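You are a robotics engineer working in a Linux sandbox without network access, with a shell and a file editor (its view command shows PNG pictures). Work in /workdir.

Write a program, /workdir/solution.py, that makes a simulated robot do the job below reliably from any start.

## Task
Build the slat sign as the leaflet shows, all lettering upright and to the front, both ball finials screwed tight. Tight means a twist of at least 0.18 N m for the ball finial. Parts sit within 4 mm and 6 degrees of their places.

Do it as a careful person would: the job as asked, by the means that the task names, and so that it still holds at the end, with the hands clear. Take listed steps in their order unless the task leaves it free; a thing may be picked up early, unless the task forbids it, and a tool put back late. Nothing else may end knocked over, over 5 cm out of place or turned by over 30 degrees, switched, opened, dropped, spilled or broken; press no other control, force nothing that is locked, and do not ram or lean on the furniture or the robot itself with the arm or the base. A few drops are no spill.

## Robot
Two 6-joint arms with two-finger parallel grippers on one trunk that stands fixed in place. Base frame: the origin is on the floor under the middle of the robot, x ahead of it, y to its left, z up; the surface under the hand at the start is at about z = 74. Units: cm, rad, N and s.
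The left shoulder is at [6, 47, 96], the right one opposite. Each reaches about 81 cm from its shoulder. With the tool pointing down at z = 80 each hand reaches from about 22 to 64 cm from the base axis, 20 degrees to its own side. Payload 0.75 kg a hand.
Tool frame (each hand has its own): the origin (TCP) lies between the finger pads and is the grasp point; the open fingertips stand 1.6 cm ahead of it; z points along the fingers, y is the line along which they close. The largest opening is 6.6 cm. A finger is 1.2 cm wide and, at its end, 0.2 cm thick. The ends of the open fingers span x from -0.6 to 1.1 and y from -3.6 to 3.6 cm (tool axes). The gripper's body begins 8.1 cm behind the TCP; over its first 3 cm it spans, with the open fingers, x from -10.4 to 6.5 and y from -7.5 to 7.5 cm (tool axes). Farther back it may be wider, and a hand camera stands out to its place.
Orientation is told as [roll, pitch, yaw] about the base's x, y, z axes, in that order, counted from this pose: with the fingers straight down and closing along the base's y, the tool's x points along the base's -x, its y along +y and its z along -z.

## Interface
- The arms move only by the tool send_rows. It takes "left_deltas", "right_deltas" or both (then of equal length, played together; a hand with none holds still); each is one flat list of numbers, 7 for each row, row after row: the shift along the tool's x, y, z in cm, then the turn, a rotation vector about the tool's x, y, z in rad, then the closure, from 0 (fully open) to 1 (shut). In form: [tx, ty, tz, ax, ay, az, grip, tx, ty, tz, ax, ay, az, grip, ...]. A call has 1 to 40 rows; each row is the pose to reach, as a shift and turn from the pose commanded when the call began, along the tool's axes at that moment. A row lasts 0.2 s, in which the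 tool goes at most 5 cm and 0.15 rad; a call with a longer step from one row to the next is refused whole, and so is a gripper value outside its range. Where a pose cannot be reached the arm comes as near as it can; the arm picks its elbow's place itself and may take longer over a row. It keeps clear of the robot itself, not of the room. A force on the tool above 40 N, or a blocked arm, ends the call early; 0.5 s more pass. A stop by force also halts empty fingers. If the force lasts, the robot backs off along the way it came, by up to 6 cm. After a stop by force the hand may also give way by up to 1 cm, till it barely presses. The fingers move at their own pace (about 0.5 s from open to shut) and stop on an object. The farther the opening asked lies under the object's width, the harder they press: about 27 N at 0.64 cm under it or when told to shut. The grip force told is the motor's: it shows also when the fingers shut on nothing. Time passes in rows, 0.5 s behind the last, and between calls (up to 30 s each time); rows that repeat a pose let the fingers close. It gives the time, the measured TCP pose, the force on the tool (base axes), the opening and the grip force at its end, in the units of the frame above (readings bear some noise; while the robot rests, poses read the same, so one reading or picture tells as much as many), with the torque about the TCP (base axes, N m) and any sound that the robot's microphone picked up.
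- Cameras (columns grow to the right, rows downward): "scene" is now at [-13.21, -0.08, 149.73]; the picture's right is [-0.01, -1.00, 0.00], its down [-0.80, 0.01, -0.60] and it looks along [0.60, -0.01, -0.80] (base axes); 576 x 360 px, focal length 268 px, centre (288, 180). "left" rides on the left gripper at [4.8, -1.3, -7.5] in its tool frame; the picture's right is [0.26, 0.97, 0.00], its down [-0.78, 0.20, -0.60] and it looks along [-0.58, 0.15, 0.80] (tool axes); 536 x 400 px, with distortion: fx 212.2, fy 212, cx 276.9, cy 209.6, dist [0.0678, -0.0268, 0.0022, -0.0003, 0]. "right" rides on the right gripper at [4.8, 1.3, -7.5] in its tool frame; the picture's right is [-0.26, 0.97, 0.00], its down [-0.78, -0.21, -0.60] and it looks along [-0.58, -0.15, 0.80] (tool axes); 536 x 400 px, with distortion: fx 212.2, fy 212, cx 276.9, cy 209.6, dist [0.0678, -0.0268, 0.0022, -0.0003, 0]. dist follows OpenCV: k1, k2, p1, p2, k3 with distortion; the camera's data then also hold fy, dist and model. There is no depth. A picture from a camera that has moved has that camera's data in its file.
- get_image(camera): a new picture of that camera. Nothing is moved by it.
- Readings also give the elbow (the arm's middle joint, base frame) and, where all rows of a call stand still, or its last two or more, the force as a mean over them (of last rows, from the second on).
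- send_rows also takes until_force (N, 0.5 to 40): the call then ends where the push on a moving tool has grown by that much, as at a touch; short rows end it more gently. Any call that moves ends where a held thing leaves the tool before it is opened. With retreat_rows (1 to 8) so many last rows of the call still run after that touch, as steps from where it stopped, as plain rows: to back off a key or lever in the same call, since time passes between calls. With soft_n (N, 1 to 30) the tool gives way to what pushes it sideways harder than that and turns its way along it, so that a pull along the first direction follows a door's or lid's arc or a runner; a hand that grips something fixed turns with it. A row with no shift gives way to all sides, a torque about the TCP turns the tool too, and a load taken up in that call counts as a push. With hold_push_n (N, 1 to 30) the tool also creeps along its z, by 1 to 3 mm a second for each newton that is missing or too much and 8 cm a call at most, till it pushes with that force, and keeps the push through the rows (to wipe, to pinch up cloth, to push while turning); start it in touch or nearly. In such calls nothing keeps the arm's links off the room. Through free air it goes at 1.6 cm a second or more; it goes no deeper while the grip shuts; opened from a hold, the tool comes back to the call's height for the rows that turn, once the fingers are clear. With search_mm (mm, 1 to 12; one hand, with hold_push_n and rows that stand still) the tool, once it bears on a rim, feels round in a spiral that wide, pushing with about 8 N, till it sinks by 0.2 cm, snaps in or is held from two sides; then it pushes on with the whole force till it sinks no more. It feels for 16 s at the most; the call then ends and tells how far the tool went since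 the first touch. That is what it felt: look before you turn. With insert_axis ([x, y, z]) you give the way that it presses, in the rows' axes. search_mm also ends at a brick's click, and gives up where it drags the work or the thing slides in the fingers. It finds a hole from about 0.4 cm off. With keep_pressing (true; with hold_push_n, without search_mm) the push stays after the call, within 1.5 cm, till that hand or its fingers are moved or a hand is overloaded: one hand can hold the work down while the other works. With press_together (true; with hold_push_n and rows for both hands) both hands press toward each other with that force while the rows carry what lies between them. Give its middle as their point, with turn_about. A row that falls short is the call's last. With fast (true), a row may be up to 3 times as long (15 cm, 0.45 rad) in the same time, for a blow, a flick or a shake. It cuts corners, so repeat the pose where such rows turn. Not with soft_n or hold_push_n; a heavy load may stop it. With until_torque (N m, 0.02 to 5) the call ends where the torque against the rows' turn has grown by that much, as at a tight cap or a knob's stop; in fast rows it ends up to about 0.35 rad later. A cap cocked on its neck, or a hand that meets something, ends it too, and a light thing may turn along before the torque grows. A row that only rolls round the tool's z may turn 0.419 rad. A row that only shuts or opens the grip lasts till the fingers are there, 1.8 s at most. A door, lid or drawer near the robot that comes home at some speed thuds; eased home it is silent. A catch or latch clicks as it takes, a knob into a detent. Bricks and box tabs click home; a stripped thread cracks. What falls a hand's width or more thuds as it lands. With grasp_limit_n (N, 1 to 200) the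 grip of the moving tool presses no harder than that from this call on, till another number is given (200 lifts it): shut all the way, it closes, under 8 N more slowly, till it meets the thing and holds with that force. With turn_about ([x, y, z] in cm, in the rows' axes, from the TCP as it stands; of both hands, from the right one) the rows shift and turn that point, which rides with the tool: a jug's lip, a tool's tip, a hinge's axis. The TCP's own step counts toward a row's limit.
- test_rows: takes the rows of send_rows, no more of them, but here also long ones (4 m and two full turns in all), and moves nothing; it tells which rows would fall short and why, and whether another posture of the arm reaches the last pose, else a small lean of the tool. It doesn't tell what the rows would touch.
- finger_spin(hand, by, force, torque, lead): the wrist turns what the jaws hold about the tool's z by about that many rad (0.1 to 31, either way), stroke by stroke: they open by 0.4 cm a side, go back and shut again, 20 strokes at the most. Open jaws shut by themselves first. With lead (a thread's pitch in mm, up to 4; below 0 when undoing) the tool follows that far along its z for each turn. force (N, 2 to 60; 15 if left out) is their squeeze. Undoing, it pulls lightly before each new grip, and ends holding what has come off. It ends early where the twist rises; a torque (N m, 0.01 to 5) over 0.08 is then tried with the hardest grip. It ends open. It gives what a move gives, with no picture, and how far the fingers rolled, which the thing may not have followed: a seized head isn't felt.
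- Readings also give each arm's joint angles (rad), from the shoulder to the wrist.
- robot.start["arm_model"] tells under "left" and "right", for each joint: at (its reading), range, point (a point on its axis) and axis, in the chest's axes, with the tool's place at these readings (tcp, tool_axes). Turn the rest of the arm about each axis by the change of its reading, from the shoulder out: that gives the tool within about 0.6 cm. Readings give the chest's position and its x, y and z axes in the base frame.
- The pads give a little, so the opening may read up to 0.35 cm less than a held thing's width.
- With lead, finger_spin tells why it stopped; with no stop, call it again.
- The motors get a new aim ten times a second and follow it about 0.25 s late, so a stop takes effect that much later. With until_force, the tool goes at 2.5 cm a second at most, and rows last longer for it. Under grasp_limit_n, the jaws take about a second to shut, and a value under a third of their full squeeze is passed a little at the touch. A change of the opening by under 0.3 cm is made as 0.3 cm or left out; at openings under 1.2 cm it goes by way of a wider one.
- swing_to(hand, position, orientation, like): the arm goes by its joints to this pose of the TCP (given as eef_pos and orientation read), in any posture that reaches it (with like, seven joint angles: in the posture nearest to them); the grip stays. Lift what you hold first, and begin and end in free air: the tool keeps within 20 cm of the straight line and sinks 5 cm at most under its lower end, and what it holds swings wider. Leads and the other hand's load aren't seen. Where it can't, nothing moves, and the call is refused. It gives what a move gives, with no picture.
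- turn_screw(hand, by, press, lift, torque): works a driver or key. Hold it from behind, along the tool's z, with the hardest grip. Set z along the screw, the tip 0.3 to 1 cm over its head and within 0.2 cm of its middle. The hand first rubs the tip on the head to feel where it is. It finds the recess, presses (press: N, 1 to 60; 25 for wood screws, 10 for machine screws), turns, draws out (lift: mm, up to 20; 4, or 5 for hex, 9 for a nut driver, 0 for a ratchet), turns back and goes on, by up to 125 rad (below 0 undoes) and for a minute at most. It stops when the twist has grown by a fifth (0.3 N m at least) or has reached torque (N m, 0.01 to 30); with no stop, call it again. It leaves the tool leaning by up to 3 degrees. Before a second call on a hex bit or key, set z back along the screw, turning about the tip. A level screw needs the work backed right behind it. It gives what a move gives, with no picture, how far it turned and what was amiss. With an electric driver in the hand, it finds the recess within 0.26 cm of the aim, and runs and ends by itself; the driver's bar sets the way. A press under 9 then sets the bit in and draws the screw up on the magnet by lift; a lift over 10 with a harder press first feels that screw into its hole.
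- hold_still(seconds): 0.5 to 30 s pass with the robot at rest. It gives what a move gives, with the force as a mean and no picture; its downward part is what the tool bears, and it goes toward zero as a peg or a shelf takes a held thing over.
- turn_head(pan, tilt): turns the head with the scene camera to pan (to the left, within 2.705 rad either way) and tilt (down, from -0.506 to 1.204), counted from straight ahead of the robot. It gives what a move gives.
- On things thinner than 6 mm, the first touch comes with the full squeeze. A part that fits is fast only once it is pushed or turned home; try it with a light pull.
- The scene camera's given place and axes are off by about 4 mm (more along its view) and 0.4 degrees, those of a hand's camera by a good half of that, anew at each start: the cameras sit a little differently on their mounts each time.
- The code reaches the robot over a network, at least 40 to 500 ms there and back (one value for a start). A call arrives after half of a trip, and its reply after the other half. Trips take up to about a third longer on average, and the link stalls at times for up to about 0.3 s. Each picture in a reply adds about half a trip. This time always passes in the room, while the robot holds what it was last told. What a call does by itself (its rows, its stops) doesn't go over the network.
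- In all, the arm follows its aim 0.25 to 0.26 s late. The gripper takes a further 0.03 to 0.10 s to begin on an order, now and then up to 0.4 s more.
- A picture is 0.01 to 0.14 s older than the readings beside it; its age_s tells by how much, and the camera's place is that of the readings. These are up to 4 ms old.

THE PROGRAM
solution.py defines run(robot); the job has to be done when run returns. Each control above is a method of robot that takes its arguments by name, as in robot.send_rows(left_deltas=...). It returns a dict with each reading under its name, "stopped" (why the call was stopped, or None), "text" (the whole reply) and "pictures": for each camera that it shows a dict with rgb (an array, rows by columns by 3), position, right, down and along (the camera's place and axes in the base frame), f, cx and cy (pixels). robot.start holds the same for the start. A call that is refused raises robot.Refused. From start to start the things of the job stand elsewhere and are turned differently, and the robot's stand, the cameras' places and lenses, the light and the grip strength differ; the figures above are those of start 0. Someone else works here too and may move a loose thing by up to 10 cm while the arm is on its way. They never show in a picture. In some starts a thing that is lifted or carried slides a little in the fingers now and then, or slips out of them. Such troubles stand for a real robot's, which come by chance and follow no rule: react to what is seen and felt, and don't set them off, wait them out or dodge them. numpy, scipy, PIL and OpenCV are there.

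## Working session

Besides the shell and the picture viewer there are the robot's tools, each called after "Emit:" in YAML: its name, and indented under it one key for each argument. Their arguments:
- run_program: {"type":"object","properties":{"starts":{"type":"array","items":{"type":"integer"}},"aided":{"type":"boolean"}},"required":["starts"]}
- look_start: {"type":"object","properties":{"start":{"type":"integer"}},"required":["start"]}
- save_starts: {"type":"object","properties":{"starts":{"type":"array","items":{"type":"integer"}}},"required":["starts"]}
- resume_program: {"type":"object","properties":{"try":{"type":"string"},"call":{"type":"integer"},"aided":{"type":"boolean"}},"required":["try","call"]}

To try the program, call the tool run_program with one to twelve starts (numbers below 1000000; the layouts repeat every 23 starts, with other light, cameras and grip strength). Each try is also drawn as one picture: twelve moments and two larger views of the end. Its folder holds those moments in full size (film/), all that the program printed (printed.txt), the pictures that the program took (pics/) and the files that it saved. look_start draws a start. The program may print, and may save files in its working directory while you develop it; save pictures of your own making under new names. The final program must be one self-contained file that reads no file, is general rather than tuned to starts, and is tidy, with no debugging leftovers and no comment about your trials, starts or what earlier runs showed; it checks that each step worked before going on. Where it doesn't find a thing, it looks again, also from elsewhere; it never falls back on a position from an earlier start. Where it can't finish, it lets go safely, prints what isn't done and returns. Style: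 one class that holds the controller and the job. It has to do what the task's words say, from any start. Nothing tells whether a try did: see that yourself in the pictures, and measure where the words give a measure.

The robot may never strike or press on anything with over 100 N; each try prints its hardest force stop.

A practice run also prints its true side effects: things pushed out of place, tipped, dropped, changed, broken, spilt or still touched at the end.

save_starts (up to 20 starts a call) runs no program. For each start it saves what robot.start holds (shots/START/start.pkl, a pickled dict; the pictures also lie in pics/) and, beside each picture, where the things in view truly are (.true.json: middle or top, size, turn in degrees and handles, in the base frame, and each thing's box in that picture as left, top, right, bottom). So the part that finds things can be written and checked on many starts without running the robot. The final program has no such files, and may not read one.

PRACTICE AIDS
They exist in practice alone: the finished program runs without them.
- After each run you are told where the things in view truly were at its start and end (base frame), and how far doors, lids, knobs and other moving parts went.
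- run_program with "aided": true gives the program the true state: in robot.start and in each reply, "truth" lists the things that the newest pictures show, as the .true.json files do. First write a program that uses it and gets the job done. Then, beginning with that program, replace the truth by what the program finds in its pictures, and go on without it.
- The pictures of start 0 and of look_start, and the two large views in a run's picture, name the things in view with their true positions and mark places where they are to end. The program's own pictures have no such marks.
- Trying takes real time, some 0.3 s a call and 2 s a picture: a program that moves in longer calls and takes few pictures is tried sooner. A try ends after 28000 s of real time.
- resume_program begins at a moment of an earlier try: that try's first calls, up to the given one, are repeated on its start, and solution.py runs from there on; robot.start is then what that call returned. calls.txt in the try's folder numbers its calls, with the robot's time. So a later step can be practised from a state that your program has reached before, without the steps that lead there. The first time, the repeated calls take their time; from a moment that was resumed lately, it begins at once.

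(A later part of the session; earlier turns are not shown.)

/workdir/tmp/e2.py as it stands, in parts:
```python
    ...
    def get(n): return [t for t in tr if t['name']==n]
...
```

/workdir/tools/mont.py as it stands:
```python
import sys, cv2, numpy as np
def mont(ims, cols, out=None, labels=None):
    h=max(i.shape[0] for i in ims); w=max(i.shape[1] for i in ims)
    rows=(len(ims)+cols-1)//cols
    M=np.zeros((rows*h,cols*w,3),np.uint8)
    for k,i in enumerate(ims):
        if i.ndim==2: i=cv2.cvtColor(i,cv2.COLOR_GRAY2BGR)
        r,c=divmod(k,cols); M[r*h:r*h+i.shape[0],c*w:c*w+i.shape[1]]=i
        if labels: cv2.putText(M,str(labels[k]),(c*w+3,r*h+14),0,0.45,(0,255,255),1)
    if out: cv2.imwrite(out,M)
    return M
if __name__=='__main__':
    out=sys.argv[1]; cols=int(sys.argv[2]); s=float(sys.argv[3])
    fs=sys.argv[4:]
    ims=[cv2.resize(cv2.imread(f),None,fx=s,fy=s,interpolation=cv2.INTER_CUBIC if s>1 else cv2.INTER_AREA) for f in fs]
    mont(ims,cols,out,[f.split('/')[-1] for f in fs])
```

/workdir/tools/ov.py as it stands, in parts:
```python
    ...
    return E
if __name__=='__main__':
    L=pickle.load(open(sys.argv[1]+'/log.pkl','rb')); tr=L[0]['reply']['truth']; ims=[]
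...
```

View /workdir/tmp/a.png

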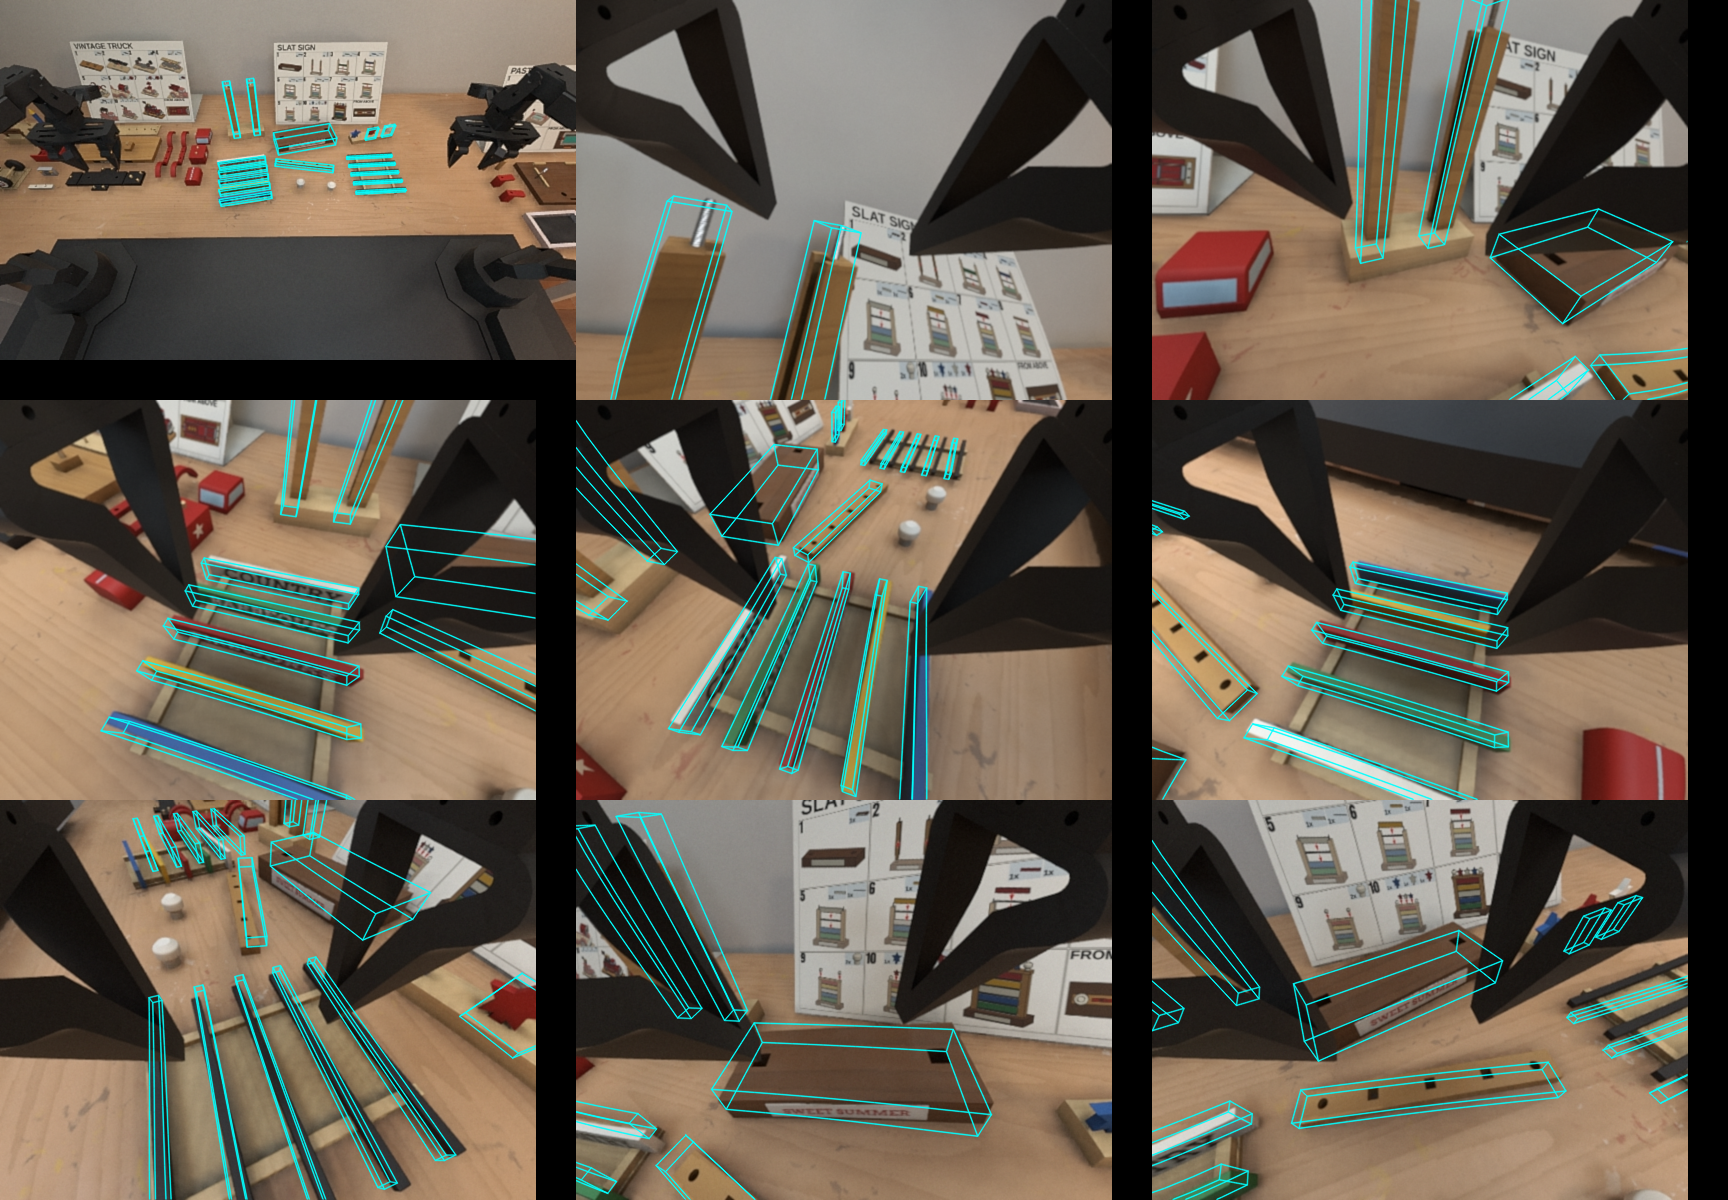

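```bash
mkdir -p /workdir/src; cd /workdir; cat > src/geo.py <<'E'
import itertools

import cv2
import numpy as np
from scipy.spatial import ConvexHull
from scipy.spatial.transform import Rotation

X, Y, Z = np.eye(3)
DEG = np.pi / 180


def unit(v):
    v = np.asarray(v, float)
    return v / np.maximum(np.linalg.norm(v, axis=-1, keepdims=True), 1e-12)


def rot(vector):
    """Rotation matrix of a rotation vector."""
    return cv2.Rodrigues(np.array(vector, float))[0]


def rotvec(matrix):
    return Rotation.from_matrix(matrix[:3, :3]).as_rotvec()


def pose(place=(0, 0, 0), axes=np.eye(3)):
    out = np.eye(4)
    out[:3, :3], out[:3, 3] = axes, place
    return out


def flat(x, y, z, yaw):
    """An upright pose."""
    return pose((x, y, z), rot(Z * yaw))


def inv(t):
    return pose(-t[:3, 3] @ t[:3, :3], t[:3, :3].T)


def apply(t, points):
    return np.asarray(points, float) @ t[:3, :3].T + t[:3, 3]


def twist(t):
    """Shift and rotation vector of a pose."""
    return np.r_[t[:3, 3], rotvec(t)]


def untwist(v):
    return pose(v[:3], rot(v[3:]))


def yaw_of(t):
    return np.arctan2(t[1, 0], t[0, 0])


def wrap(angle, period=2 * np.pi):
    return (angle + period / 2) % period - period / 2


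def corners(low, high):
    return np.array(list(itertools.product(*zip(low, high))), float)
E
cat > src/vision.py <<'E'
class Shape:
    """Convex solids, which hide what lies behind them, and points on the edges that show."""

    def __init__(self, spacing=0.25):
        self.spacing = spacing
        self.solids, self.hulls = [], []
        self.edges = np.zeros((0, 6, 3))

    def solid(self, points):
        points = np.array(points, float)
        planes = ConvexHull(points).equations
        self.solids.append(planes[np.unique(planes.round(5), axis=0, return_index=True)[1]])
        self.hulls.append(points)
        return self

    def edge(self, a, b, face1, face2=None, dark=(0, 0, 0), margin=0.12):
        """An edge between two faces (given by their normals); `dark` points to its darker side."""
        a, b = np.array(a, float), np.array(b, float)
        length = np.linalg.norm(b - a)
        span = max(length - 2 * margin, length / 3)
        count = max(1, round(span / self.spacing))
        way = (b - a) / length
        rows = np.zeros((count, 6, 3))
        rows[:, 0] = (a + b) / 2 + np.outer((np.arange(count) + 0.5) / count - 0.5, way * span)
        rows[:, 1:] = way, face1, face1 if face2 is None else face2, dark, (span / count, 0, 0)
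        self.edges = np.concatenate([self.edges, rows])
        return self

    def prism(self, outline, low, high, axis=2, solid=True, ends=(-1, 1)):
        """A counter-clockwise outline drawn out along an axis."""
        def lift(point, level):
            return np.roll([*point, level], axis + 1).astype(float)

        outline = np.array(outline, float)
        sides = np.roll(outline, -1, 0) - outline
        normals = [unit(lift((s[1], -s[0]), 0)) for s in sides]
        for i, point in enumerate(outline):
            if np.cross(normals[i - 1], normals[i])[axis] > 0:
                self.edge(lift(point, low), lift(point, high), normals[i - 1], normals[i])
            for end in ends:
                level = high if end > 0 else low
                self.edge(lift(point, level), lift(point + sides[i], level), normals[i], lift((0, 0), end))
        if solid:
            self.solid([lift(p, level) for p in outline for level in (low, high)])
        return self

    def box(self, low, high, **options):
        (x0, y0, z0), (x1, y1, z1) = low, high
        return self.prism([(x0, y0), (x1, y0), (x1, y1), (x0, y1)], z0, z1, **options)

    def hole(self, middle, width, sides=4, face=Z):
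        """A dark opening in a level face."""
        angles = (np.arange(sides) + 0.5) * 2 * np.pi / sides
        ring = np.c_[np.cos(angles), np.sin(angles), 0 * angles] * width / 2 / np.cos(np.pi / sides)
        for a, b in zip(ring, np.roll(ring, -1, 0)):
            self.edge(middle + a, middle + b, face, dark=-unit(a + b), margin=0.12 * (sides == 4))
        return self


class Node:
    """A frame that hangs on another. `slack` is how far (cm, rad) it may lie from `rest`."""

    def __init__(self, local, slack=(0,) * 6, shape=None, parent=None, name=""):
        self.shape, self.parent, self.name = shape, parent, name
        self.put(local, slack)

    def put(self, local, slack=None):
        self.local, self.rest = local.copy(), local.copy()
        if slack is not None:
            self.slack = np.array(slack, float)

    @property
    def world(self):
        return self.local if self.parent is None else self.parent.world @ self.local

    def line(self):
        return [self] + (self.parent.line() if self.parent else [])


class View:
    """A picture with its lens and the node of its camera."""

    def __init__(self, picture, node):
        self.node = node
        self.rgb = np.asarray(picture["rgb"], np.float32)
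        self.image = cv2.GaussianBlur(self.rgb, (0, 0), 0.6)
        self.focal = np.array([picture["f"], picture.get("fy", picture["f"])])
        self.centre = np.array([picture["cx"], picture["cy"]]) + PIXEL_SHIFT
        self.dist = np.array(picture.get("dist", np.zeros(5)), float)
        self.size = np.array(self.rgb.shape[1::-1])
        self._oriented = None

    def project(self, points):
        """Pixels of points in the base frame, and which of them lie in the picture."""
        local = apply(inv(self.node.world), points)
        x, y = np.moveaxis(local[..., :2] / np.maximum(local[..., 2:], 1e-3), -1, 0)
        k1, k2, p1, p2, k3 = self.dist
        r = x * x + y * y
        ahead = (local[..., 2] > 1) & (r < 2.8)
        r = np.minimum(r, 2.8)
        gain = 1 + r * (k1 + r * (k2 + r * k3))
        bent = np.stack([x * gain + 2 * p1 * x * y + p2 * (r + 2 * x * x),
                         y * gain + 2 * p2 * x * y + p1 * (r + 2 * y * y)], -1)
        pixels = np.clip(bent * self.focal + self.centre, -3000, 3000)
        return pixels, ahead & (pixels > 3).all(-1) & (pixels < self.size - 4).all(-1)

    def rays(self, pixels):
        bent = (np.array(pixels, float).reshape(-1, 1, 2) - self.centre) / self.focal
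        straight = cv2.undistortPoints(bent, np.eye(3), self.dist)[:, 0]
        return unit(np.c_[straight, np.ones(len(straight))]) @ self.node.world[:3, :3].T

    def on_level(self, pixels, height):
        """Where the pixels' rays meet a level plane."""
        rays, eye = self.rays(pixels), self.node.world[:3, 3]
        return eye + rays * (height - eye[2]) / np.minimum(rays[:, 2:], -1e-3)

    def sample(self, pixels, image=None):
        image = self.image if image is None else image
        pixels = np.asarray(pixels, np.float32)
        grid = pixels.reshape(len(pixels), -1, 2)
        values = cv2.remap(image, grid, None, cv2.INTER_LINEAR, borderMode=cv2.BORDER_REPLICATE)
        return values.reshape(pixels.shape[:-1] + image.shape[2:])

    def hidden(self, points, blockers):
        """Which points lie behind a solid of these nodes."""
        out = np.zeros(len(points), bool)
        for node in blockers:
            back = inv(node.world)
            eye = apply(back, self.node.world[:3, 3])
            rays = apply(back, points) - eye
            reach = 1 - 0.03 / np.linalg.norm(rays, axis=1)
            for planes in node.shape.solids:
                gap = planes[:, :3] @ eye + planes[:, 3] + 0.01
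                rate = rays @ planes[:, :3].T
                cross = -gap / np.where(np.abs(rate) < 1e-9, 1e-9, rate)
                enter = np.where(rate <= -1e-9, cross, 0).max(1)
                leave = np.where(rate > -1e-9, cross, 9).min(1)
                out |= (enter > 0) & (enter < np.minimum(leave, reach))
        return out

    def outline(self, node, blockers):
        """The edge points of a node that show: places, pixels, normals, weights, dark sides."""
        world, edges = node.world, node.shape.edges
        eye = apply(inv(world), self.node.world[:3, 3])
        sight = unit(eye - edges[:, 0])
        facing = np.einsum("nk,nfk->nf", sight, edges[:, 2:4])
        edges, facing = edges[facing.max(1) > 0.03], facing[facing.max(1) > 0.03]
        points = apply(world, edges[:, 0])
        pixels, shown = self.project(points)
        shown[shown] = ~self.hidden(points[shown], blockers)
        edges, points, pixels, facing = edges[shown], points[shown], pixels[shown], facing[shown]
        along = (self.project(apply(world, edges[:, 0] + 0.01 * edges[:, 1]))[0] - pixels) * 100
        normals = unit(along) @ np.array([[0.0, 1], [-1, 0]])
        darker = self.project(apply(world, edges[:, 0] + 0.01 * edges[:, 4]))[0] - pixels
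        weights = np.minimum(1, np.linalg.norm(along, axis=1) * edges[:, 5, 0] / 3)
        weights *= np.clip(np.abs(facing).min(1) / 0.2, 0.15, 1)
        return points, pixels, normals, weights, np.sign((darker * normals).sum(1).round(6))

    def edges_near(self, pixels, normals, dark, radius):
        """Offset along each normal of the likeliest edge, and its strength from 0 to 1."""
        steps = np.arange(-radius - 1, radius + 1.01, 0.5)
        line = pixels[:, None] + steps[:, None] * normals[:, None]
        side = normals[:, None, ::-1] * (1, -1)
        profile = sum(self.sample(line + k * side) for k in (-1, 0, 1)) / 3
        slope = profile[:, 2:] - profile[:, :-2]
        size = np.linalg.norm(slope, axis=2) / np.sqrt(profile[:, 1:-1].mean(2) / 100 + 0.1)
        size[slope.sum(2) * dark[:, None] > 0] = 0
        mid, before, after = size[:, 1:-1], size[:, :-2], size[:, 2:]
        merit = np.where((mid >= before) & (mid > after), mid / (mid + 12), 0)
        best = (merit * np.exp(-0.7 * (steps[2:-2] / radius) ** 2)).argmax(1)
        pick = np.arange(len(best)), best
        bend = np.minimum(before[pick] + after[pick] - 2 * mid[pick], -1e-6)
        offsets = steps[2:-2][best] + 0.25 * np.clip((before[pick] - after[pick]) / bend, -1, 1)
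        return offsets, np.clip((mid[pick] - 2.5) / 8, 0, 1) * (merit[pick] > 0)

    def oriented(self):
        """Edge strength across each of 12 directions, spread a little."""
        if self._oriented is None:
            gx, gy = (cv2.Sobel(self.image, cv2.CV_32F, *d, scale=1 / 8) for d in ((1, 0), (0, 1)))
            gain = 1 / (self.image.mean(2) / 100 + 0.1)
            xx, xy, yy = ((a * b).sum(2) * gain for a, b in ((gx, gx), (gx, gy), (gy, gy)))
            maps = []
            for angle in np.arange(12) * np.pi / 12:
                c, s = np.float32(np.cos(angle)), np.float32(np.sin(angle))
                across = np.maximum(c * c * xx + 2 * c * s * xy + s * s * yy, 0)
                share = across / (xx + yy + 1e-3)
                value = across / (across + 80) * share ** 6
                maps.append(cv2.GaussianBlur(value, (0, 0), 0.8) - 0.6 * cv2.blur(value, (9, 9)))
            self._oriented = np.array(maps)
        return self._oriented


PIXEL_SHIFT = -0.5


def fit(sights, blockers, radii=(4, 3, 2, 1.5, 1.5), anchors=()):
    """Moves the nodes, within their slack, till the edges of each (view, node) lie on the picture's.

    Returns for each pair the weight of the edge points that show and the share of it that agrees.
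    """
    nodes = list(dict.fromkeys(n for view, node in sights for n in view.node.line() + node.line()
                               if n.slack.any()))
    column = {node: 6 * i for i, node in enumerate(nodes)}
    stiffness = 1 / np.maximum(np.ravel([n.slack for n in nodes]), 1e-6) ** 2
    scores = []
    for radius in radii:
        found = []
        for view, node in sights:
            points, pixels, normals, weights, dark = view.outline(node, blockers(view))
            if len(points):
                offsets, strength = view.edges_near(pixels, normals, dark, radius)
                found.append((apply(inv(node.world), points), normals,
                              (pixels * normals).sum(1) + offsets, weights, strength))
            else:
                found.append(None)
        for _ in range(3):
            matrix = np.diag(stiffness)
            pull = -stiffness * np.ravel([twist(inv(n.rest) @ n.local) for n in nodes])
            scores = []
            for (view, node), edges in zip(sights, found):
                if edges is None:
                    scores.append((0.0, 0.0))
                    continue
                local, normals, goal, weights, strength = edges
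                points = apply(node.world, local)
                probes = points + 0.01 * np.array([0 * X, X, Y, Z])[:, None]
                values = (view.project(probes)[0] * normals).sum(2)
                miss, slope = goal - values[0], (values[1:] - values[0]).T * 100
                rows = np.zeros((len(points), len(stiffness)))
                for sign, line in ((1, node.line()), (-1, view.node.line())):
                    for link in line:
                        if link in column:
                            world = link.world
                            lever = np.cross(points - world[:3, 3], slope)
                            block = np.c_[slope @ world[:3, :3], lever @ world[:3, :3]]
                            rows[:, column[link]:column[link] + 6] += sign * block
                trust = weights * strength / (1 + (miss / (0.45 * radius)) ** 2) ** 2
                matrix += rows.T @ (rows * trust[:, None])
                pull += rows.T @ (miss * trust)
                agree = weights @ (strength * np.exp(-(miss / 0.9) ** 2))
                scores.append((weights.sum(), agree / weights.sum()))
            if nodes:
                step = np.linalg.solve(matrix, pull)
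                for node in nodes:
                    node.local = node.local @ untwist(step[column[node]:column[node] + 6])
    if nodes:
        spread = np.linalg.inv(matrix)
        for node in nodes:
            node.spread = spread[column[node]:column[node] + 6, column[node]:column[node] + 6]
    return np.array(scores)


def shifts(view, nodes, blockers, reach, rolls=(0,), keep=4):
    """The likeliest (column shift, row shift, roll, pivot) that lay the nodes' edges on the picture's."""
    parts = [view.outline(node, blockers) for node in nodes]
    pixels, normals, weights = (np.concatenate([p[i] for p in parts]) for i in (1, 2, 3))
    if not len(pixels):
        return []
    every = max(1, len(pixels) // 500)
    pixels, normals, weights = pixels[::every], normals[::every], weights[::every]
    pad = reach + 60
    maps = np.pad(view.oriented(), ((0, 0), (pad, pad), (pad, pad)))
    pivot, side = np.average(pixels, 0, weights), 2 * reach + 1
    scores = np.zeros((len(rolls), side, side), np.float32)
    for score, roll in zip(scores, rolls):
        turned = np.rint((pixels - pivot) @ rot(Z * roll)[:2, :2].T + pivot).astype(int) + pad - reach
        bins = np.rint((np.arctan2(normals[:, 1], normals[:, 0]) + roll) * 12 / np.pi).astype(int) % 12
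        for (u, v), k, weight in zip(turned, bins, weights):
            score += weight * maps[k, v:v + side, u:u + side]
    out = []
    for _ in range(keep):
        k, v, u = np.unravel_index(scores.argmax(), scores.shape)
        out.append((u - reach, v - reach, rolls[k], pivot))
        scores[:, max(v - 3, 0):v + 4, max(u - 3, 0):u + 5] = -1e9
    return out
E
cat > tools/dev.py <<'E'
import sys,pickle,json,glob; sys.path.insert(0,'/workdir/tools')
from mont import mont
for f in ['geo','vision']: exec(open(f'/workdir/src/{f}.py').read())
np.set_printoptions(precision=2,suppress=True,linewidth=200)
R0=np.diag([-1.,1.,-1.])
def readT(r,h): return pose(r[h+'_eef_pos'],Rotation.from_euler('xyz',r[h+'_orientation']).as_matrix()@R0)
def camT(p): return pose(p['position'],Rotation.from_matrix(np.array([p['right'],p['down'],p['along']]).T).as_matrix())
def draw(view,nodes,blockers,s=2,crop=None,flip=False,col=(255,255,0)):
    im=cv2.resize(view.rgb[:,:,::-1].astype(np.uint8),None,fx=s,fy=s,interpolation=cv2.INTER_CUBIC)
    allp=[]
    for n in nodes:
        _,px,_,w,_=view.outline(n,blockers); allp+=list(px)
        for p in px: cv2.circle(im,tuple((((p+.5)*s-.5)*16).astype(int)),8,col,-1,cv2.LINE_AA,4)
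    if crop is not None:
        x0,y0,x1,y1=[int(c*s) for c in crop]; im=im[max(y0,0):y1,max(x0,0):x1]
    return im[::-1,::-1].copy() if flip else im
def rectify(view,T,xr,yr,res=40):
    xs=np.arange(xr[0],xr[1],1/res); ys=np.arange(yr[1],yr[0],-1/res)
    G=np.stack(np.meshgrid(xs,ys)+(np.zeros((len(ys),len(xs))),),-1)
    px,ok=view.project(apply(T,G))
    return cv2.remap(view.rgb[:,:,::-1].astype(np.uint8),px.astype(np.float32),None,cv2.INTER_CUBIC)
E
cat > tmp/b1.py <<'E'
exec(open('/workdir/tools/dev.py').read())
L=pickle.load(open('runs/005_start0/log.pkl','rb')); tr=L[0]['reply']['truth']
things=[]
for t in tr:
    s=np.array(t['size'])/2
    if 'star' in t['name']: continue
    sh=Shape()
    if 'post' in t['name']: sh.box([-1.2,-1.2,-9],[1.2,1.2,9.7],ends=())
    else: sh.box(-s,s)
    sl=[.04,.04,.02,.02,.002,.006] if 'slat' in t['name'] else [.04,.04,.01,.002,.002,.006]
    if 'post' in t['name']: sl=[.04,.04,.01,.005,.005,.006]
    things.append(Node(flat(*t['centre'],t['yaw']*DEG),sl,sh,name=t['name']))
views=[]
for i,l in enumerate(L):
    if l['cam']=='scene': hand=Node(camT(l['pic']),[.4,.4,.6,.007,.007,.007]); v=View(l['pic'],hand)
    else:
        T=readT(l['last'],l['cam']); hand=Node(T,[.5]*3+[.05]*3); v=View(l['pic'],Node(inv(T)@camT(l['pic']),parent=hand))
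        dark=(cv2.blur(v.rgb.max(2),(3,3))<55).astype(np.uint8)
    v.hand=hand; v.l=l; views.append(v)
# finger mask from the median of the pictures
for h in ['left','right']:
    m=(np.percentile([v.rgb.max(2) for v in views if v.l['cam']==h],85,axis=0)<85).astype(np.uint8)
    m=cv2.dilate(m,np.ones((7,7),np.uint8))
    for v in views:
        if v.l['cam']==h: v.mask=m
_h=View.hidden
def hid(self,points,blockers):
    o=_h(self,points,blockers)
    if hasattr(self,'mask') and len(points):
        px=self.project(points)[0].round().astype(int); o|=self.mask[px[:,1],px[:,0]]>0
    return o
View.hidden=hid
sl=[t.slack.copy() for t in things]
for t in things: t.slack=np.zeros(6)
import time
for i,v in enumerate(views):
    t0=time.time(); best=None; T0=v.hand.local.copy()
    near=[t for t in things if np.linalg.norm(t.world[:3,3]-v.node.world[:3,3])<(45 if i else 200)]
    for du,dv,roll,piv in shifts(v,near,things,24,np.arange(-4,5,2)*DEG):
        v.hand.local=T0.copy()
        a,b=v.rays([piv,piv+[du,dv]]); C=v.node.world
        Rr=rot(np.cross(b,a))@rot(-b*roll)
        v.hand.local=pose(C[:3,3],Rr@C[:3,:3])@inv(C)@T0
        sc=fit([(v,t) for t in things],lambda v:things,(6,4,3,2,1.5))
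        s=sc[:,0]@sc[:,1]
        if best is None or s>best[0]: best=(s,v.hand.local.copy(),sc[:,0].sum())
    v.hand.local=best[1]
    print(i,v.l['cam'],v.l['tag'],round(best[2]),round(best[0]/best[2],2),twist(inv(v.hand.rest)@v.hand.local)/[1,1,1,DEG,DEG,DEG],round(time.time()-t0,1))
for t,s in zip(things,sl): t.slack=s
sc=fit([(v,t) for v in views for t in things],lambda v:things,(2,1.5,1.5))
for i,v in enumerate(views):
    s=sc.reshape(len(views),-1,2)[i]
    print(i,v.l['cam'],v.l['tag'],round(s[:,0]@s[:,1]/s[:,0].sum(),2),twist(inv(v.hand.rest)@v.hand.local)/[1,1,1,DEG,DEG,DEG],np.sqrt(np.diag(v.hand.spread))/[1,1,1,DEG,DEG,DEG], np.array(v.l['last'].get(v.l['cam']+'_joint angles',[0]*7))[[0,1,3,4,5,6]])
for t in things: print(t.name,twist(inv(t.rest)@t.local)/[1,1,1,DEG,DEG,DEG])
pickle.dump(([v.node.world for v in views],[(t.name,t.world) for t in things]),open('tmp/b1.pkl','wb'))
mont([draw(views[i],things,things,1,flip=True) for i in [3,5,7,9,10,12,15,16,17]],3,'tmp/a.png')
E
python3 tmp/b1.py
```

```text
0 scene  644 0.71 [-0.02 -0.02  0.15 -0.27  0.07 -0.18] 0.9
1 left posttop1 190 0.93 [ 0.1   0.28 -0.16  0.31  0.31 -1.61] 0.4
2 left posttop0 55 0.94 [ 0.06  0.2  -0.07 -0.    0.33 -1.83] 0.3
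3 left postside0 122 0.93 [ 0.02  0.26 -0.05 -0.05  0.3  -1.79] 0.3
4 left postside1 212 0.89 [ 0.05  0.32 -0.11  0.14  0.46 -1.88] 0.3
5 left postbase 564 0.7 [ 0.21  0.21  0.04 -0.08 -0.5  -1.81] 0.5
6 left slats 926 0.65 [ 0.1   0.38 -0.06  1.16  0.55 -1.76] 0.7
7 left slats 876 0.72 [ 0.05 -0.01  0.15 -0.15  0.33 -2.12] 0.6
8 left slats 1020 0.69 [-0.11  0.35 -0.05  0.02  0.99 -1.9 ] 0.6
9 left slats 981 0.65 [ 0.08  0.15  0.12  0.38  0.01 -1.85] 0.8
10 left slats 821 0.75 [-0.09  0.33 -0.05  0.86  0.65 -1.84] 0.5
11 right spacers 714 0.75 [-0.12 -0.29 -0.24 -3.75  1.39  3.17] 0.6
12 right spacers 989 0.66 [-0.1  -0.1  -0.07 -0.53 -2.9   3.83] 0.8
13 right stars 95 0.86 [-0.07  0.   -0.72 -0.88  0.62  2.63] 0.3
14 right stars 121 0.57 [ 0.52 -1.1  -0.19  0.49 -1.37  6.17] 0.3
15 right foot 405 0.65 [-0.09 -0.19 -0.33 -2.35  0.02  3.8 ] 0.5
16 right rail 779 0.62 [ 0.05 -0.2   0.06 -2.2   1.63  2.91] 0.6
17 right finial 647 0.61 [ 0.17 -0.27 -0.14 -3.5  -0.91  3.06] 0.6
18 right finial 900 0.58 [-0.16 -1.29 -0.32  1.36 -0.74  4.83] 0.7
0 scene  0.72 [-0.01  0.09  0.03 -0.22  0.07 -0.2 ] [0.33 0.28 0.24 0.17 0.19 0.06] [0 0 0 0 0 0]
1 left posttop1 0.91 [ 0.21  0.3  -0.12  0.39 -0.05 -1.42] [0.21 0.06 0.17 0.2  0.4  0.24] [0.43 0.68 0.7  0.   1.16 0.01]
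2 left posttop0 0.94 [ 0.09  0.17 -0.1  -0.    0.19 -1.57] [0.4  0.09 0.41 0.45 1.53 0.61] [0.52 0.73 0.71 0.   0.92 0.01]
3 left postside0 0.93 [ 0.06  0.26 -0.13  0.03 -0.22 -1.49] [0.43 0.06 0.27 0.32 0.59 0.3 ] [ 0.53  0.5   1.39 -0.02  0.24  0.03]
4 left postside1 0.88 [ 0.09  0.36 -0.21  0.28 -0.2  -1.81] [0.43 0.06 0.28 0.24 0.6  0.21] [ 0.45  0.33  1.65 -0.08  0.14  0.1 ]
5 left postbase 0.73 [ 0.25  0.21  0.06 -0.1  -0.57 -1.88] [0.04 0.03 0.06 0.13 0.2  0.1 ] [ 0.52  0.53  1.53 -0.02  0.57  0.05]
6 left slats 0.72 [ 0.19  0.35 -0.06  0.95  0.4  -1.68] [0.04 0.05 0.05 0.17 0.11 0.06] [0.75 0.39 1.51 0.   1.26 0.04]
7 left slats 0.85 [ 0.08  0.22  0.01  0.21  0.53 -1.74] [0.03 0.04 0.03 0.11 0.13 0.07] [0.76 0.55 1.41 0.01 1.19 0.93]
8 left slats 0.8 [-0.02  0.42 -0.3  -0.    1.04 -1.73] [0.02 0.04 0.04 0.11 0.1  0.05] [ 1.15  0.43  1.84 -0.8   0.89  1.85]
9 left slats 0.75 [ 0.12  0.1   0.03  0.27  0.06 -1.77] [0.03 0.03 0.03 0.11 0.06 0.04] [ 0.72  0.49  1.51  0.    1.14 -0.68]
10 left slats 0.82 [-0.07  0.14 -0.13  0.52  0.64 -1.68] [0.04 0.05 0.03 0.15 0.16 0.05] [ 0.68  0.58  1.35  0.    1.21 -2.29]
11 right spacers 0.78 [-0.08 -0.29 -0.4  -3.59  1.47  3.23] [0.09 0.09 0.09 0.21 0.32 0.08] [0.45 0.21 1.76 0.01 1.18 0.45]
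12 right spacers 0.71 [-0.04 -0.11 -0.19 -0.67 -2.79  3.82] [0.04 0.03 0.03 0.11 0.06 0.04] [ 0.37  0.4   1.78  0.02  0.95 -1.21]
13 right stars 0.86 [-0.32 -0.03 -0.79 -0.75  0.68  2.21] [0.16 0.34 0.24 0.73 0.44 0.25] [0.25 0.95 0.72 0.02 1.4  0.01]
14 right stars 0.58 [ 0.4  -0.97 -0.15  0.94 -1.64  6.06] [0.16 0.24 0.13 0.75 0.64 0.37] [ 0.25  0.53  1.87  0.05 -0.02 -0.02]
15 right foot 0.71 [-0.26 -0.22 -0.31 -2.3   0.47  3.57] [0.06 0.07 0.03 0.19 0.23 0.06] [0.63 0.84 0.83 0.   1.14 0.02]
16 right rail 0.71 [ 0.1  -0.4  -0.01 -2.7   1.5   2.7 ] [0.02 0.06 0.03 0.15 0.11 0.05] [ 0.8   0.95  0.68 -0.12  1.39  0.81]
17 right finial 0.68 [ 0.07 -0.15 -0.18 -3.27 -0.69  3.26] [0.03 0.04 0.04 0.09 0.1  0.07] [0.77 0.75 1.25 0.01 1.16 0.01]
18 right finial 0.6 [-0.11 -1.24 -0.46  1.45 -0.67  4.85] [0.02 0.04 0.05 0.07 0.08 0.06] [ 0.78  0.32  2.34  0.06 -0.29 -0.03]
sign foot [ 0.01  0.07 -0.   -0.13 -0.16  0.44]
grooved post [-0.01  0.02  0.    0.1  -0.18  0.03]
grooved post [ 0.02 -0.02 -0.   -0.2  -0.06 -0.18]
spacer strip [ 0.01 -0.08  0.   -0.   -0.01  0.06]
green slat [-0.05 -0.    0.01  1.14 -0.06 -0.36]
spacer strip [ 0.01 -0.02 -0.    0.   -0.04  0.11]
blue slat [-0.01 -0.1  -0.01 -0.42  0.04 -0.44]
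spacer strip [ 0.02  0.01 -0.    0.03 -0.02  0.15]
white slat [-0.03  0.07  0.    1.76 -0.04 -0.34]
spacer strip [ 0.02  0.03 -0.    0.02 -0.03  0.12]
yellow slat [ 0.   -0.03  0.03  0.55  0.01 -0.39]
spacer strip [ 0.03  0.02  0.    0.01 -0.02  0.27]
red slat [-0.02  0.01  0.01  0.36  0.03 -0.38]
cross rail [ 0.02  0.   -0.    0.17 -0.09  0.26]
```

View /workdir/tmp/a.png

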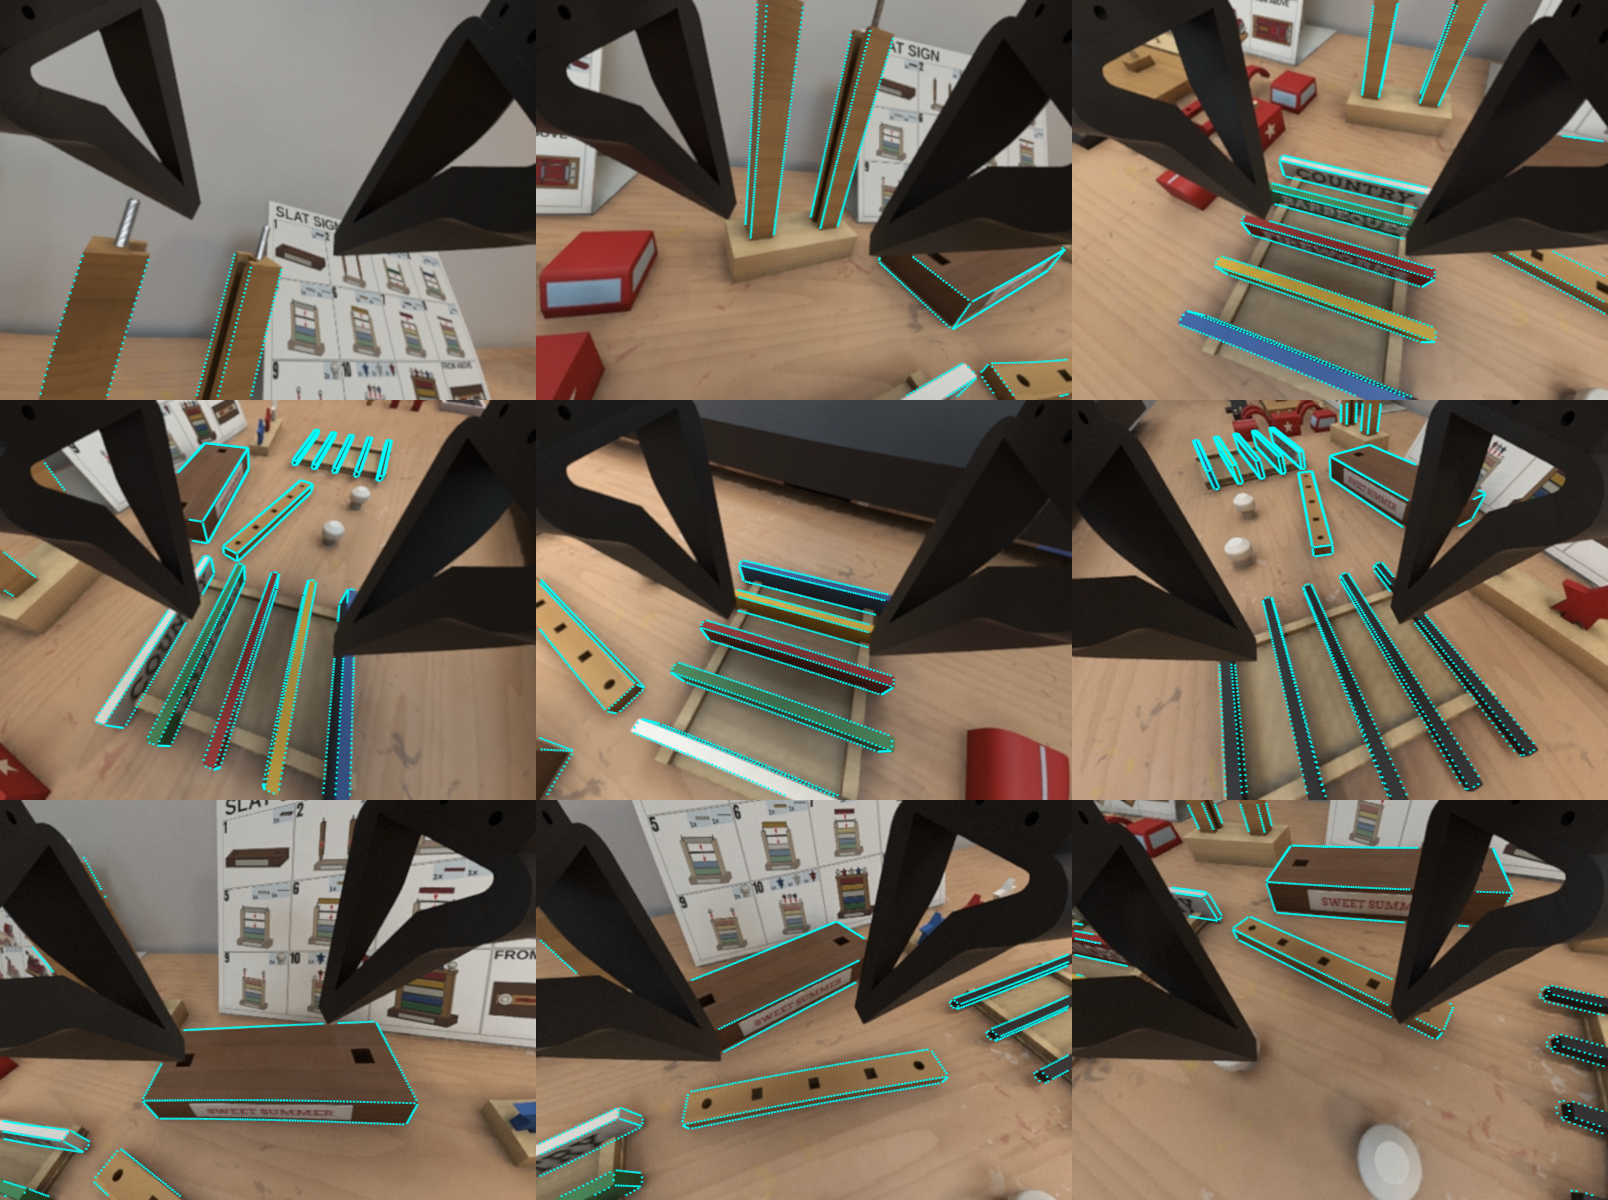

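```bash
cd /workdir; cat > tmp/m1.py <<'E'
exec(open('/workdir/tools/dev.py').read())
L=pickle.load(open('runs/005_start0/log.pkl','rb'))
C,TH=pickle.load(open('tmp/b1.pkl','rb'))
V=[View(l['pic'],Node(c)) for l,c in zip(L,C)]
def get(n): return [t for k,t in TH if k==n]
def grid(im,xr,yr,res,step=1):
    im=im.copy()
    for x in np.arange(np.ceil(xr[0]),xr[1],step):
        u=int(round((x-xr[0])*res)); cv2.line(im,(u,0),(u,8),(0,255,255),1); cv2.putText(im,f'{x:g}',(u-5,20),0,.35,(0,255,255))
        for y in np.arange(np.ceil(yr[0]),yr[1],step): cv2.circle(im,(u,int(round((yr[1]-y)*res))),1,(0,255,0),-1)
    for y in np.arange(np.ceil(yr[0]),yr[1],step):
        v=int(round((yr[1]-y)*res)); cv2.putText(im,f'{y:g}',(0,v+4),0,.35,(0,255,255))
    return im
def R(i,T,xr,yr,res): return grid(rectify(V[i],T,xr,yr,res),xr,yr,res)
if __name__=='__main__':
    f=get('sign foot')[0]; r=get('cross rail')[0]
    a=[R(15,f@pose((0,0,1.8)),(-12.5,12.5),(-5,5),50),R(16,r@pose((0,0,.7)),(-12.5,12.5),(-2,2),50),R(15,f@pose((0,-4.3,0),rot(X*90*DEG)),(-12.5,12.5),(-2.2,2.2),50)]
    P=get('grooved post')
    print(P)
    b=[R(i,P[0]@pose((0,0,z)),(-2.5,2.5),(-2.5,2.5),50) for i,z in[(1,9.6),(2,9.6),(2,9.8)]]+[R(i,P[1]@pose((0,0,z)),(-2.5,2.5),(-2.5,2.5),50) for i,z in[(1,9.6),(2,9.6)]]
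    cv2.imwrite('tmp/a.png',np.vstack(a+[np.hstack(b)]))
E
python3 tmp/m1.py
```

```text
[array([[ 0.19,  0.98, -0.  , 66.12],
       [-0.98,  0.19,  0.  , 19.71],
       [ 0.  ,  0.  ,  1.  , 86.5 ],
       [ 0.  ,  0.  ,  0.  ,  1.  ]]), array([[-0.19, -0.98, -0.  , 67.62],
       [ 0.98, -0.19, -0.  , 11.82],
       [ 0.  , -0.  ,  1.  , 86.5 ],
       [ 0.  ,  0.  ,  0.  ,  1.  ]])]
```

View /workdir/tmp/a.png

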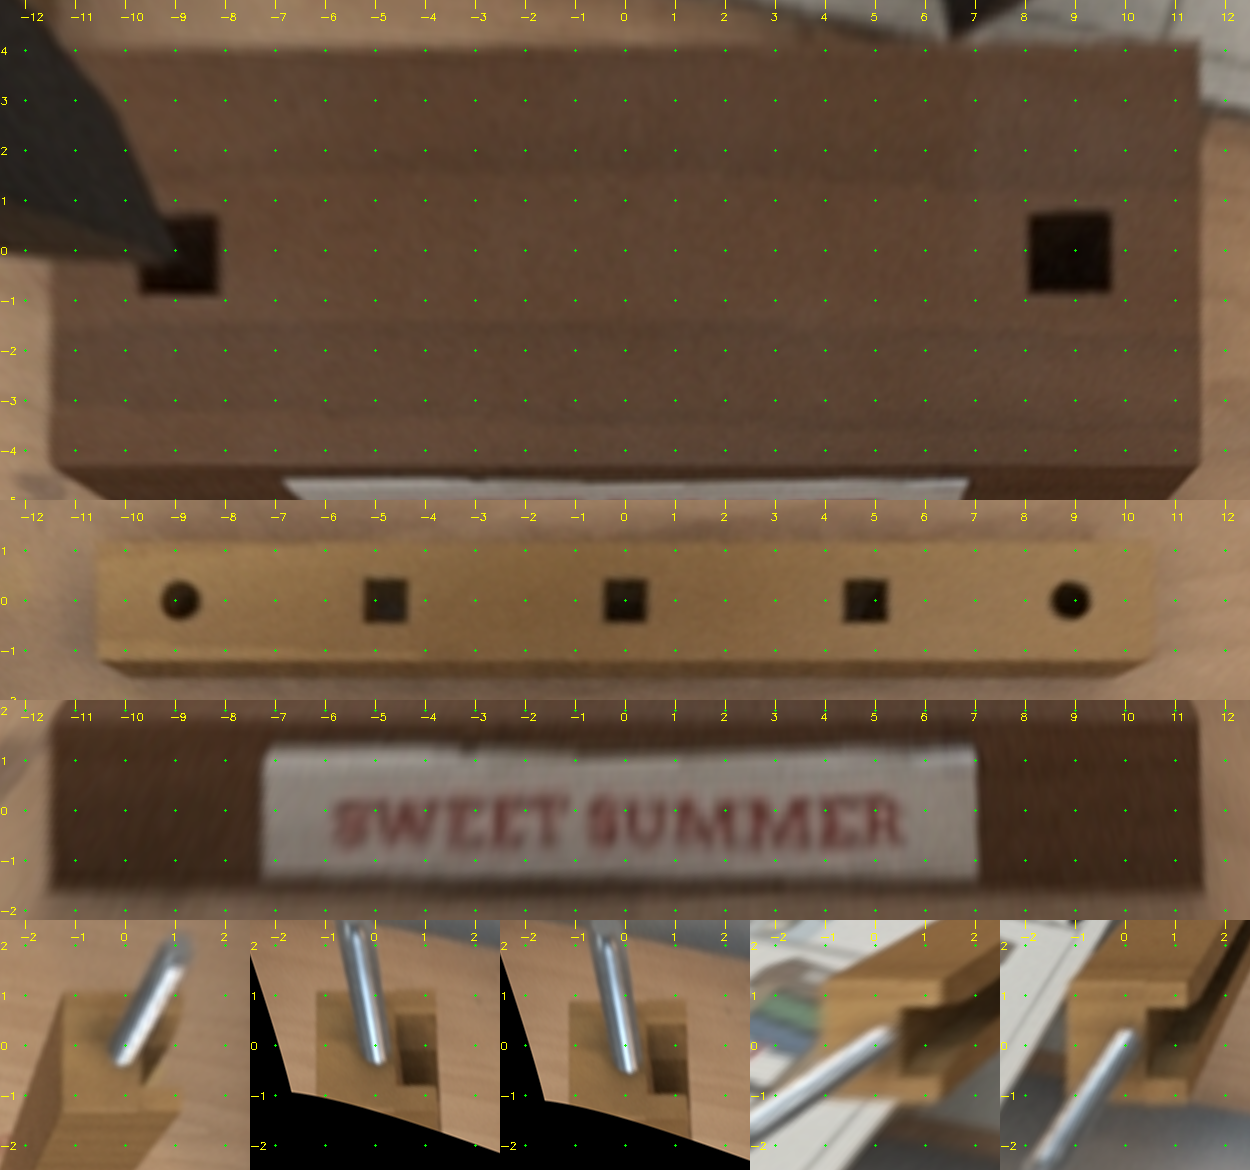

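```bash
cd /workdir; cat > tmp/m2.py <<'E'
exec(open('tmp/m1.py').read().split("if __name__")[0])
P=get('grooved post')
F=pose((1.2,0,0),np.array([Y,Z,X]).T)
b=[R(i,P[1]@F,(-2,2),(3,13),60) for i in[1,2,3,4,5]]
F=pose((0,0,0),np.array([X,Z,-Y]).T)
c=[R(i,P[k]@pose((0,y,0))@F,(-2,2),(7,13),60) for i,k,y in[(3,0,0),(3,0,-1.2),(4,0,0),(4,0,-1.2),(4,1,0)]]
F=pose((1.2,0,0),np.array([Y,Z,X]).T)
d=[R(5,P[1]@F,(-2,2),(-12,-6),60), R(5,P[0]@pose((0,-1.2,0),np.array([X,Z,-Y]).T),(-4,12),(-13,-7),60)]
cv2.imwrite('tmp/a.png',np.vstack([np.hstack(b),np.hstack(c),np.hstack(d)]))
E
python3 tmp/m2.py
```

```text
(no output)
```

View /workdir/tmp/a.png

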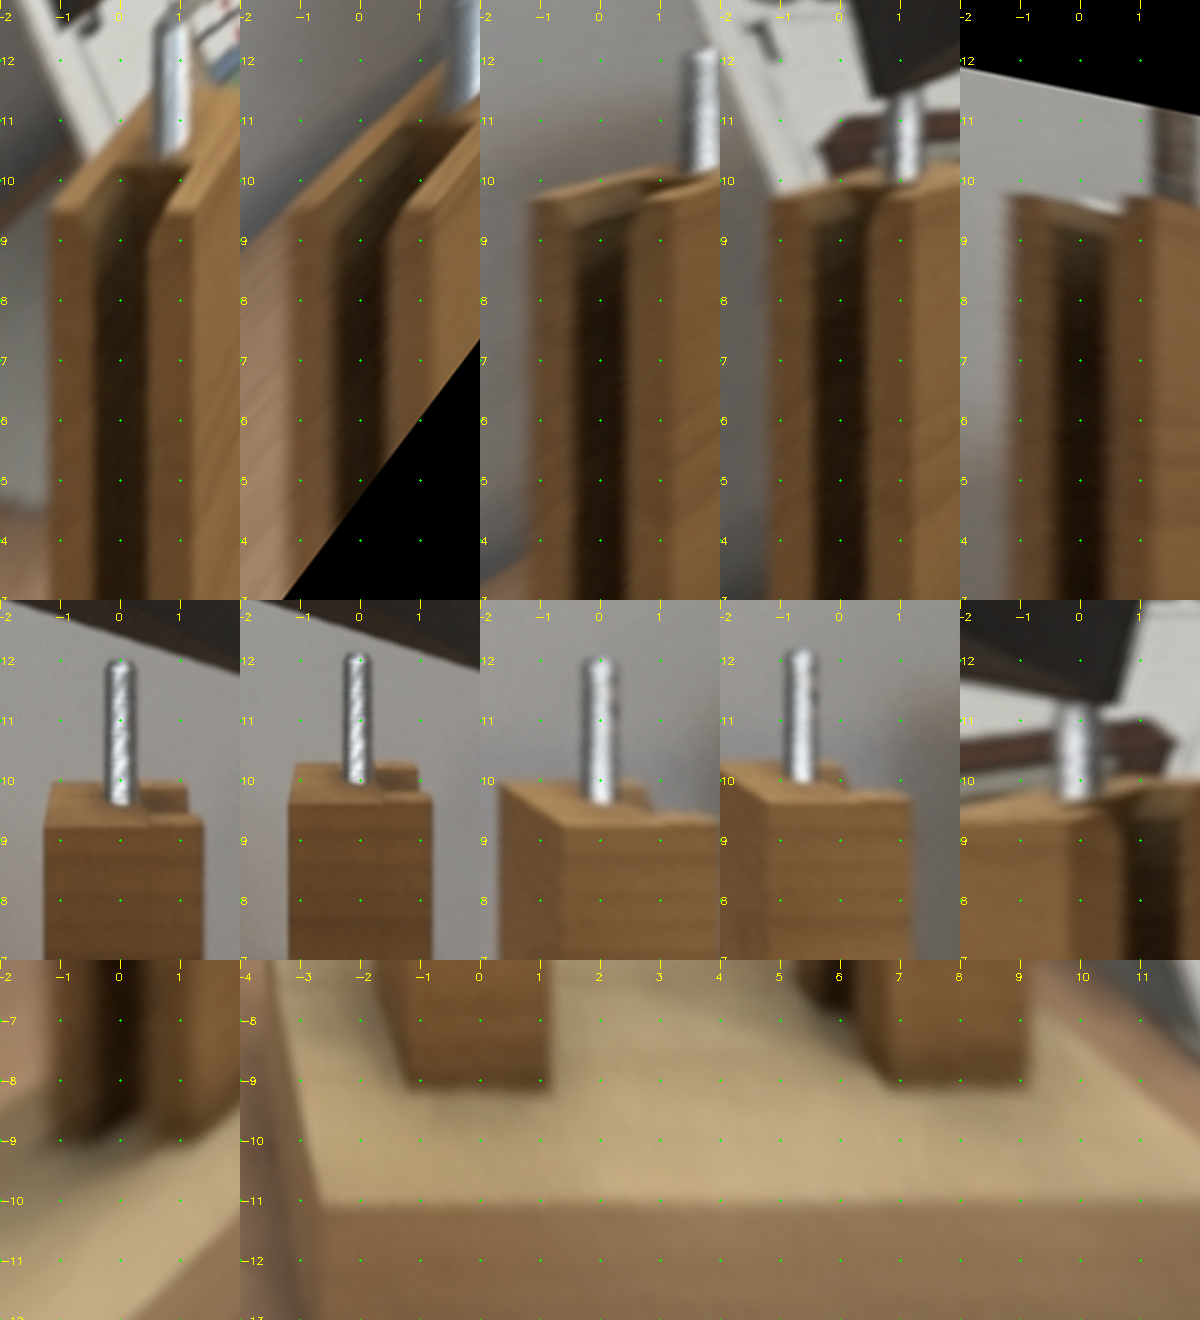

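```bash
cd /workdir; cat > tmp/m3.py <<'E'
exec(open('tmp/m1.py').read().split("if __name__")[0])
F=pose((0,0,0),np.array([X,Z,-Y]).T)
S=flat(64,-33.4,77.3,-77*DEG)
a=[R(i,S@pose((0,-.4,0))@F,(-11,11),(-4,4),30) for i in[14,11]]
S2=get('red slat')[0]; S3=get('spacer strip')[2]
b=[R(7,S2@pose((0,0,-1.4)),(-11,11),(-11,11),30),R(11,S3@pose((0,0,-.4)),(-11,11),(-11,11),30)]
c=[R(8,get('blue slat')[0]@pose((0,-.4,0))@F,(-11,11),(-4,2),30),R(12,get('spacer strip')[2]@pose((5.5,0,0),np.array([Y,Z,X]).T),(-11,11),(-4,2),30)]
# finial
p=V[18].on_level([[536-256,400-290]],75.9)[0]; print(p)
p2=V[17].on_level([[536-318,400-362]],76.8)[0]; print(p2)
e=V[18].node.world[:3,3]; d=unit(p2-[0,0,1.4]-e); r=unit(np.cross(d,Z)); u=np.cross(r,d); print(np.degrees(np.arcsin(d[2])))
d1=R(18,pose(p2-[0,0,1.4],np.array([r,u,-d]).T),(-3,3),(-3,3),55); d2=R(17,pose(p2),(-3,3),(-3,3),55)
e=V[12].node.world[:3,3]; d=unit(p2-[0,0,1.4]-e); r=unit(np.cross(d,Z)); u=np.cross(r,d); print(np.degrees(np.arcsin(d[2])))
d3=R(12,pose(p2-[0,0,1.4],np.array([r,u,-d]).T),(-3,3),(-3,3),55)
d4=R(14,S@pose((0,-.4,0))@F,(-3,3),(-3,3),55)
cv2.imwrite('tmp/a.png',np.vstack([np.hstack(a),np.hstack(b),np.hstack(c),np.hstack([d1,d2,d3,d4])]))
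E
python3 tmp/m3.py
```

```text
[ 39.75 -14.82  75.9 ]
[ 39.32 -15.27  76.8 ]
-36.58535279886218
-36.383076354051575
```

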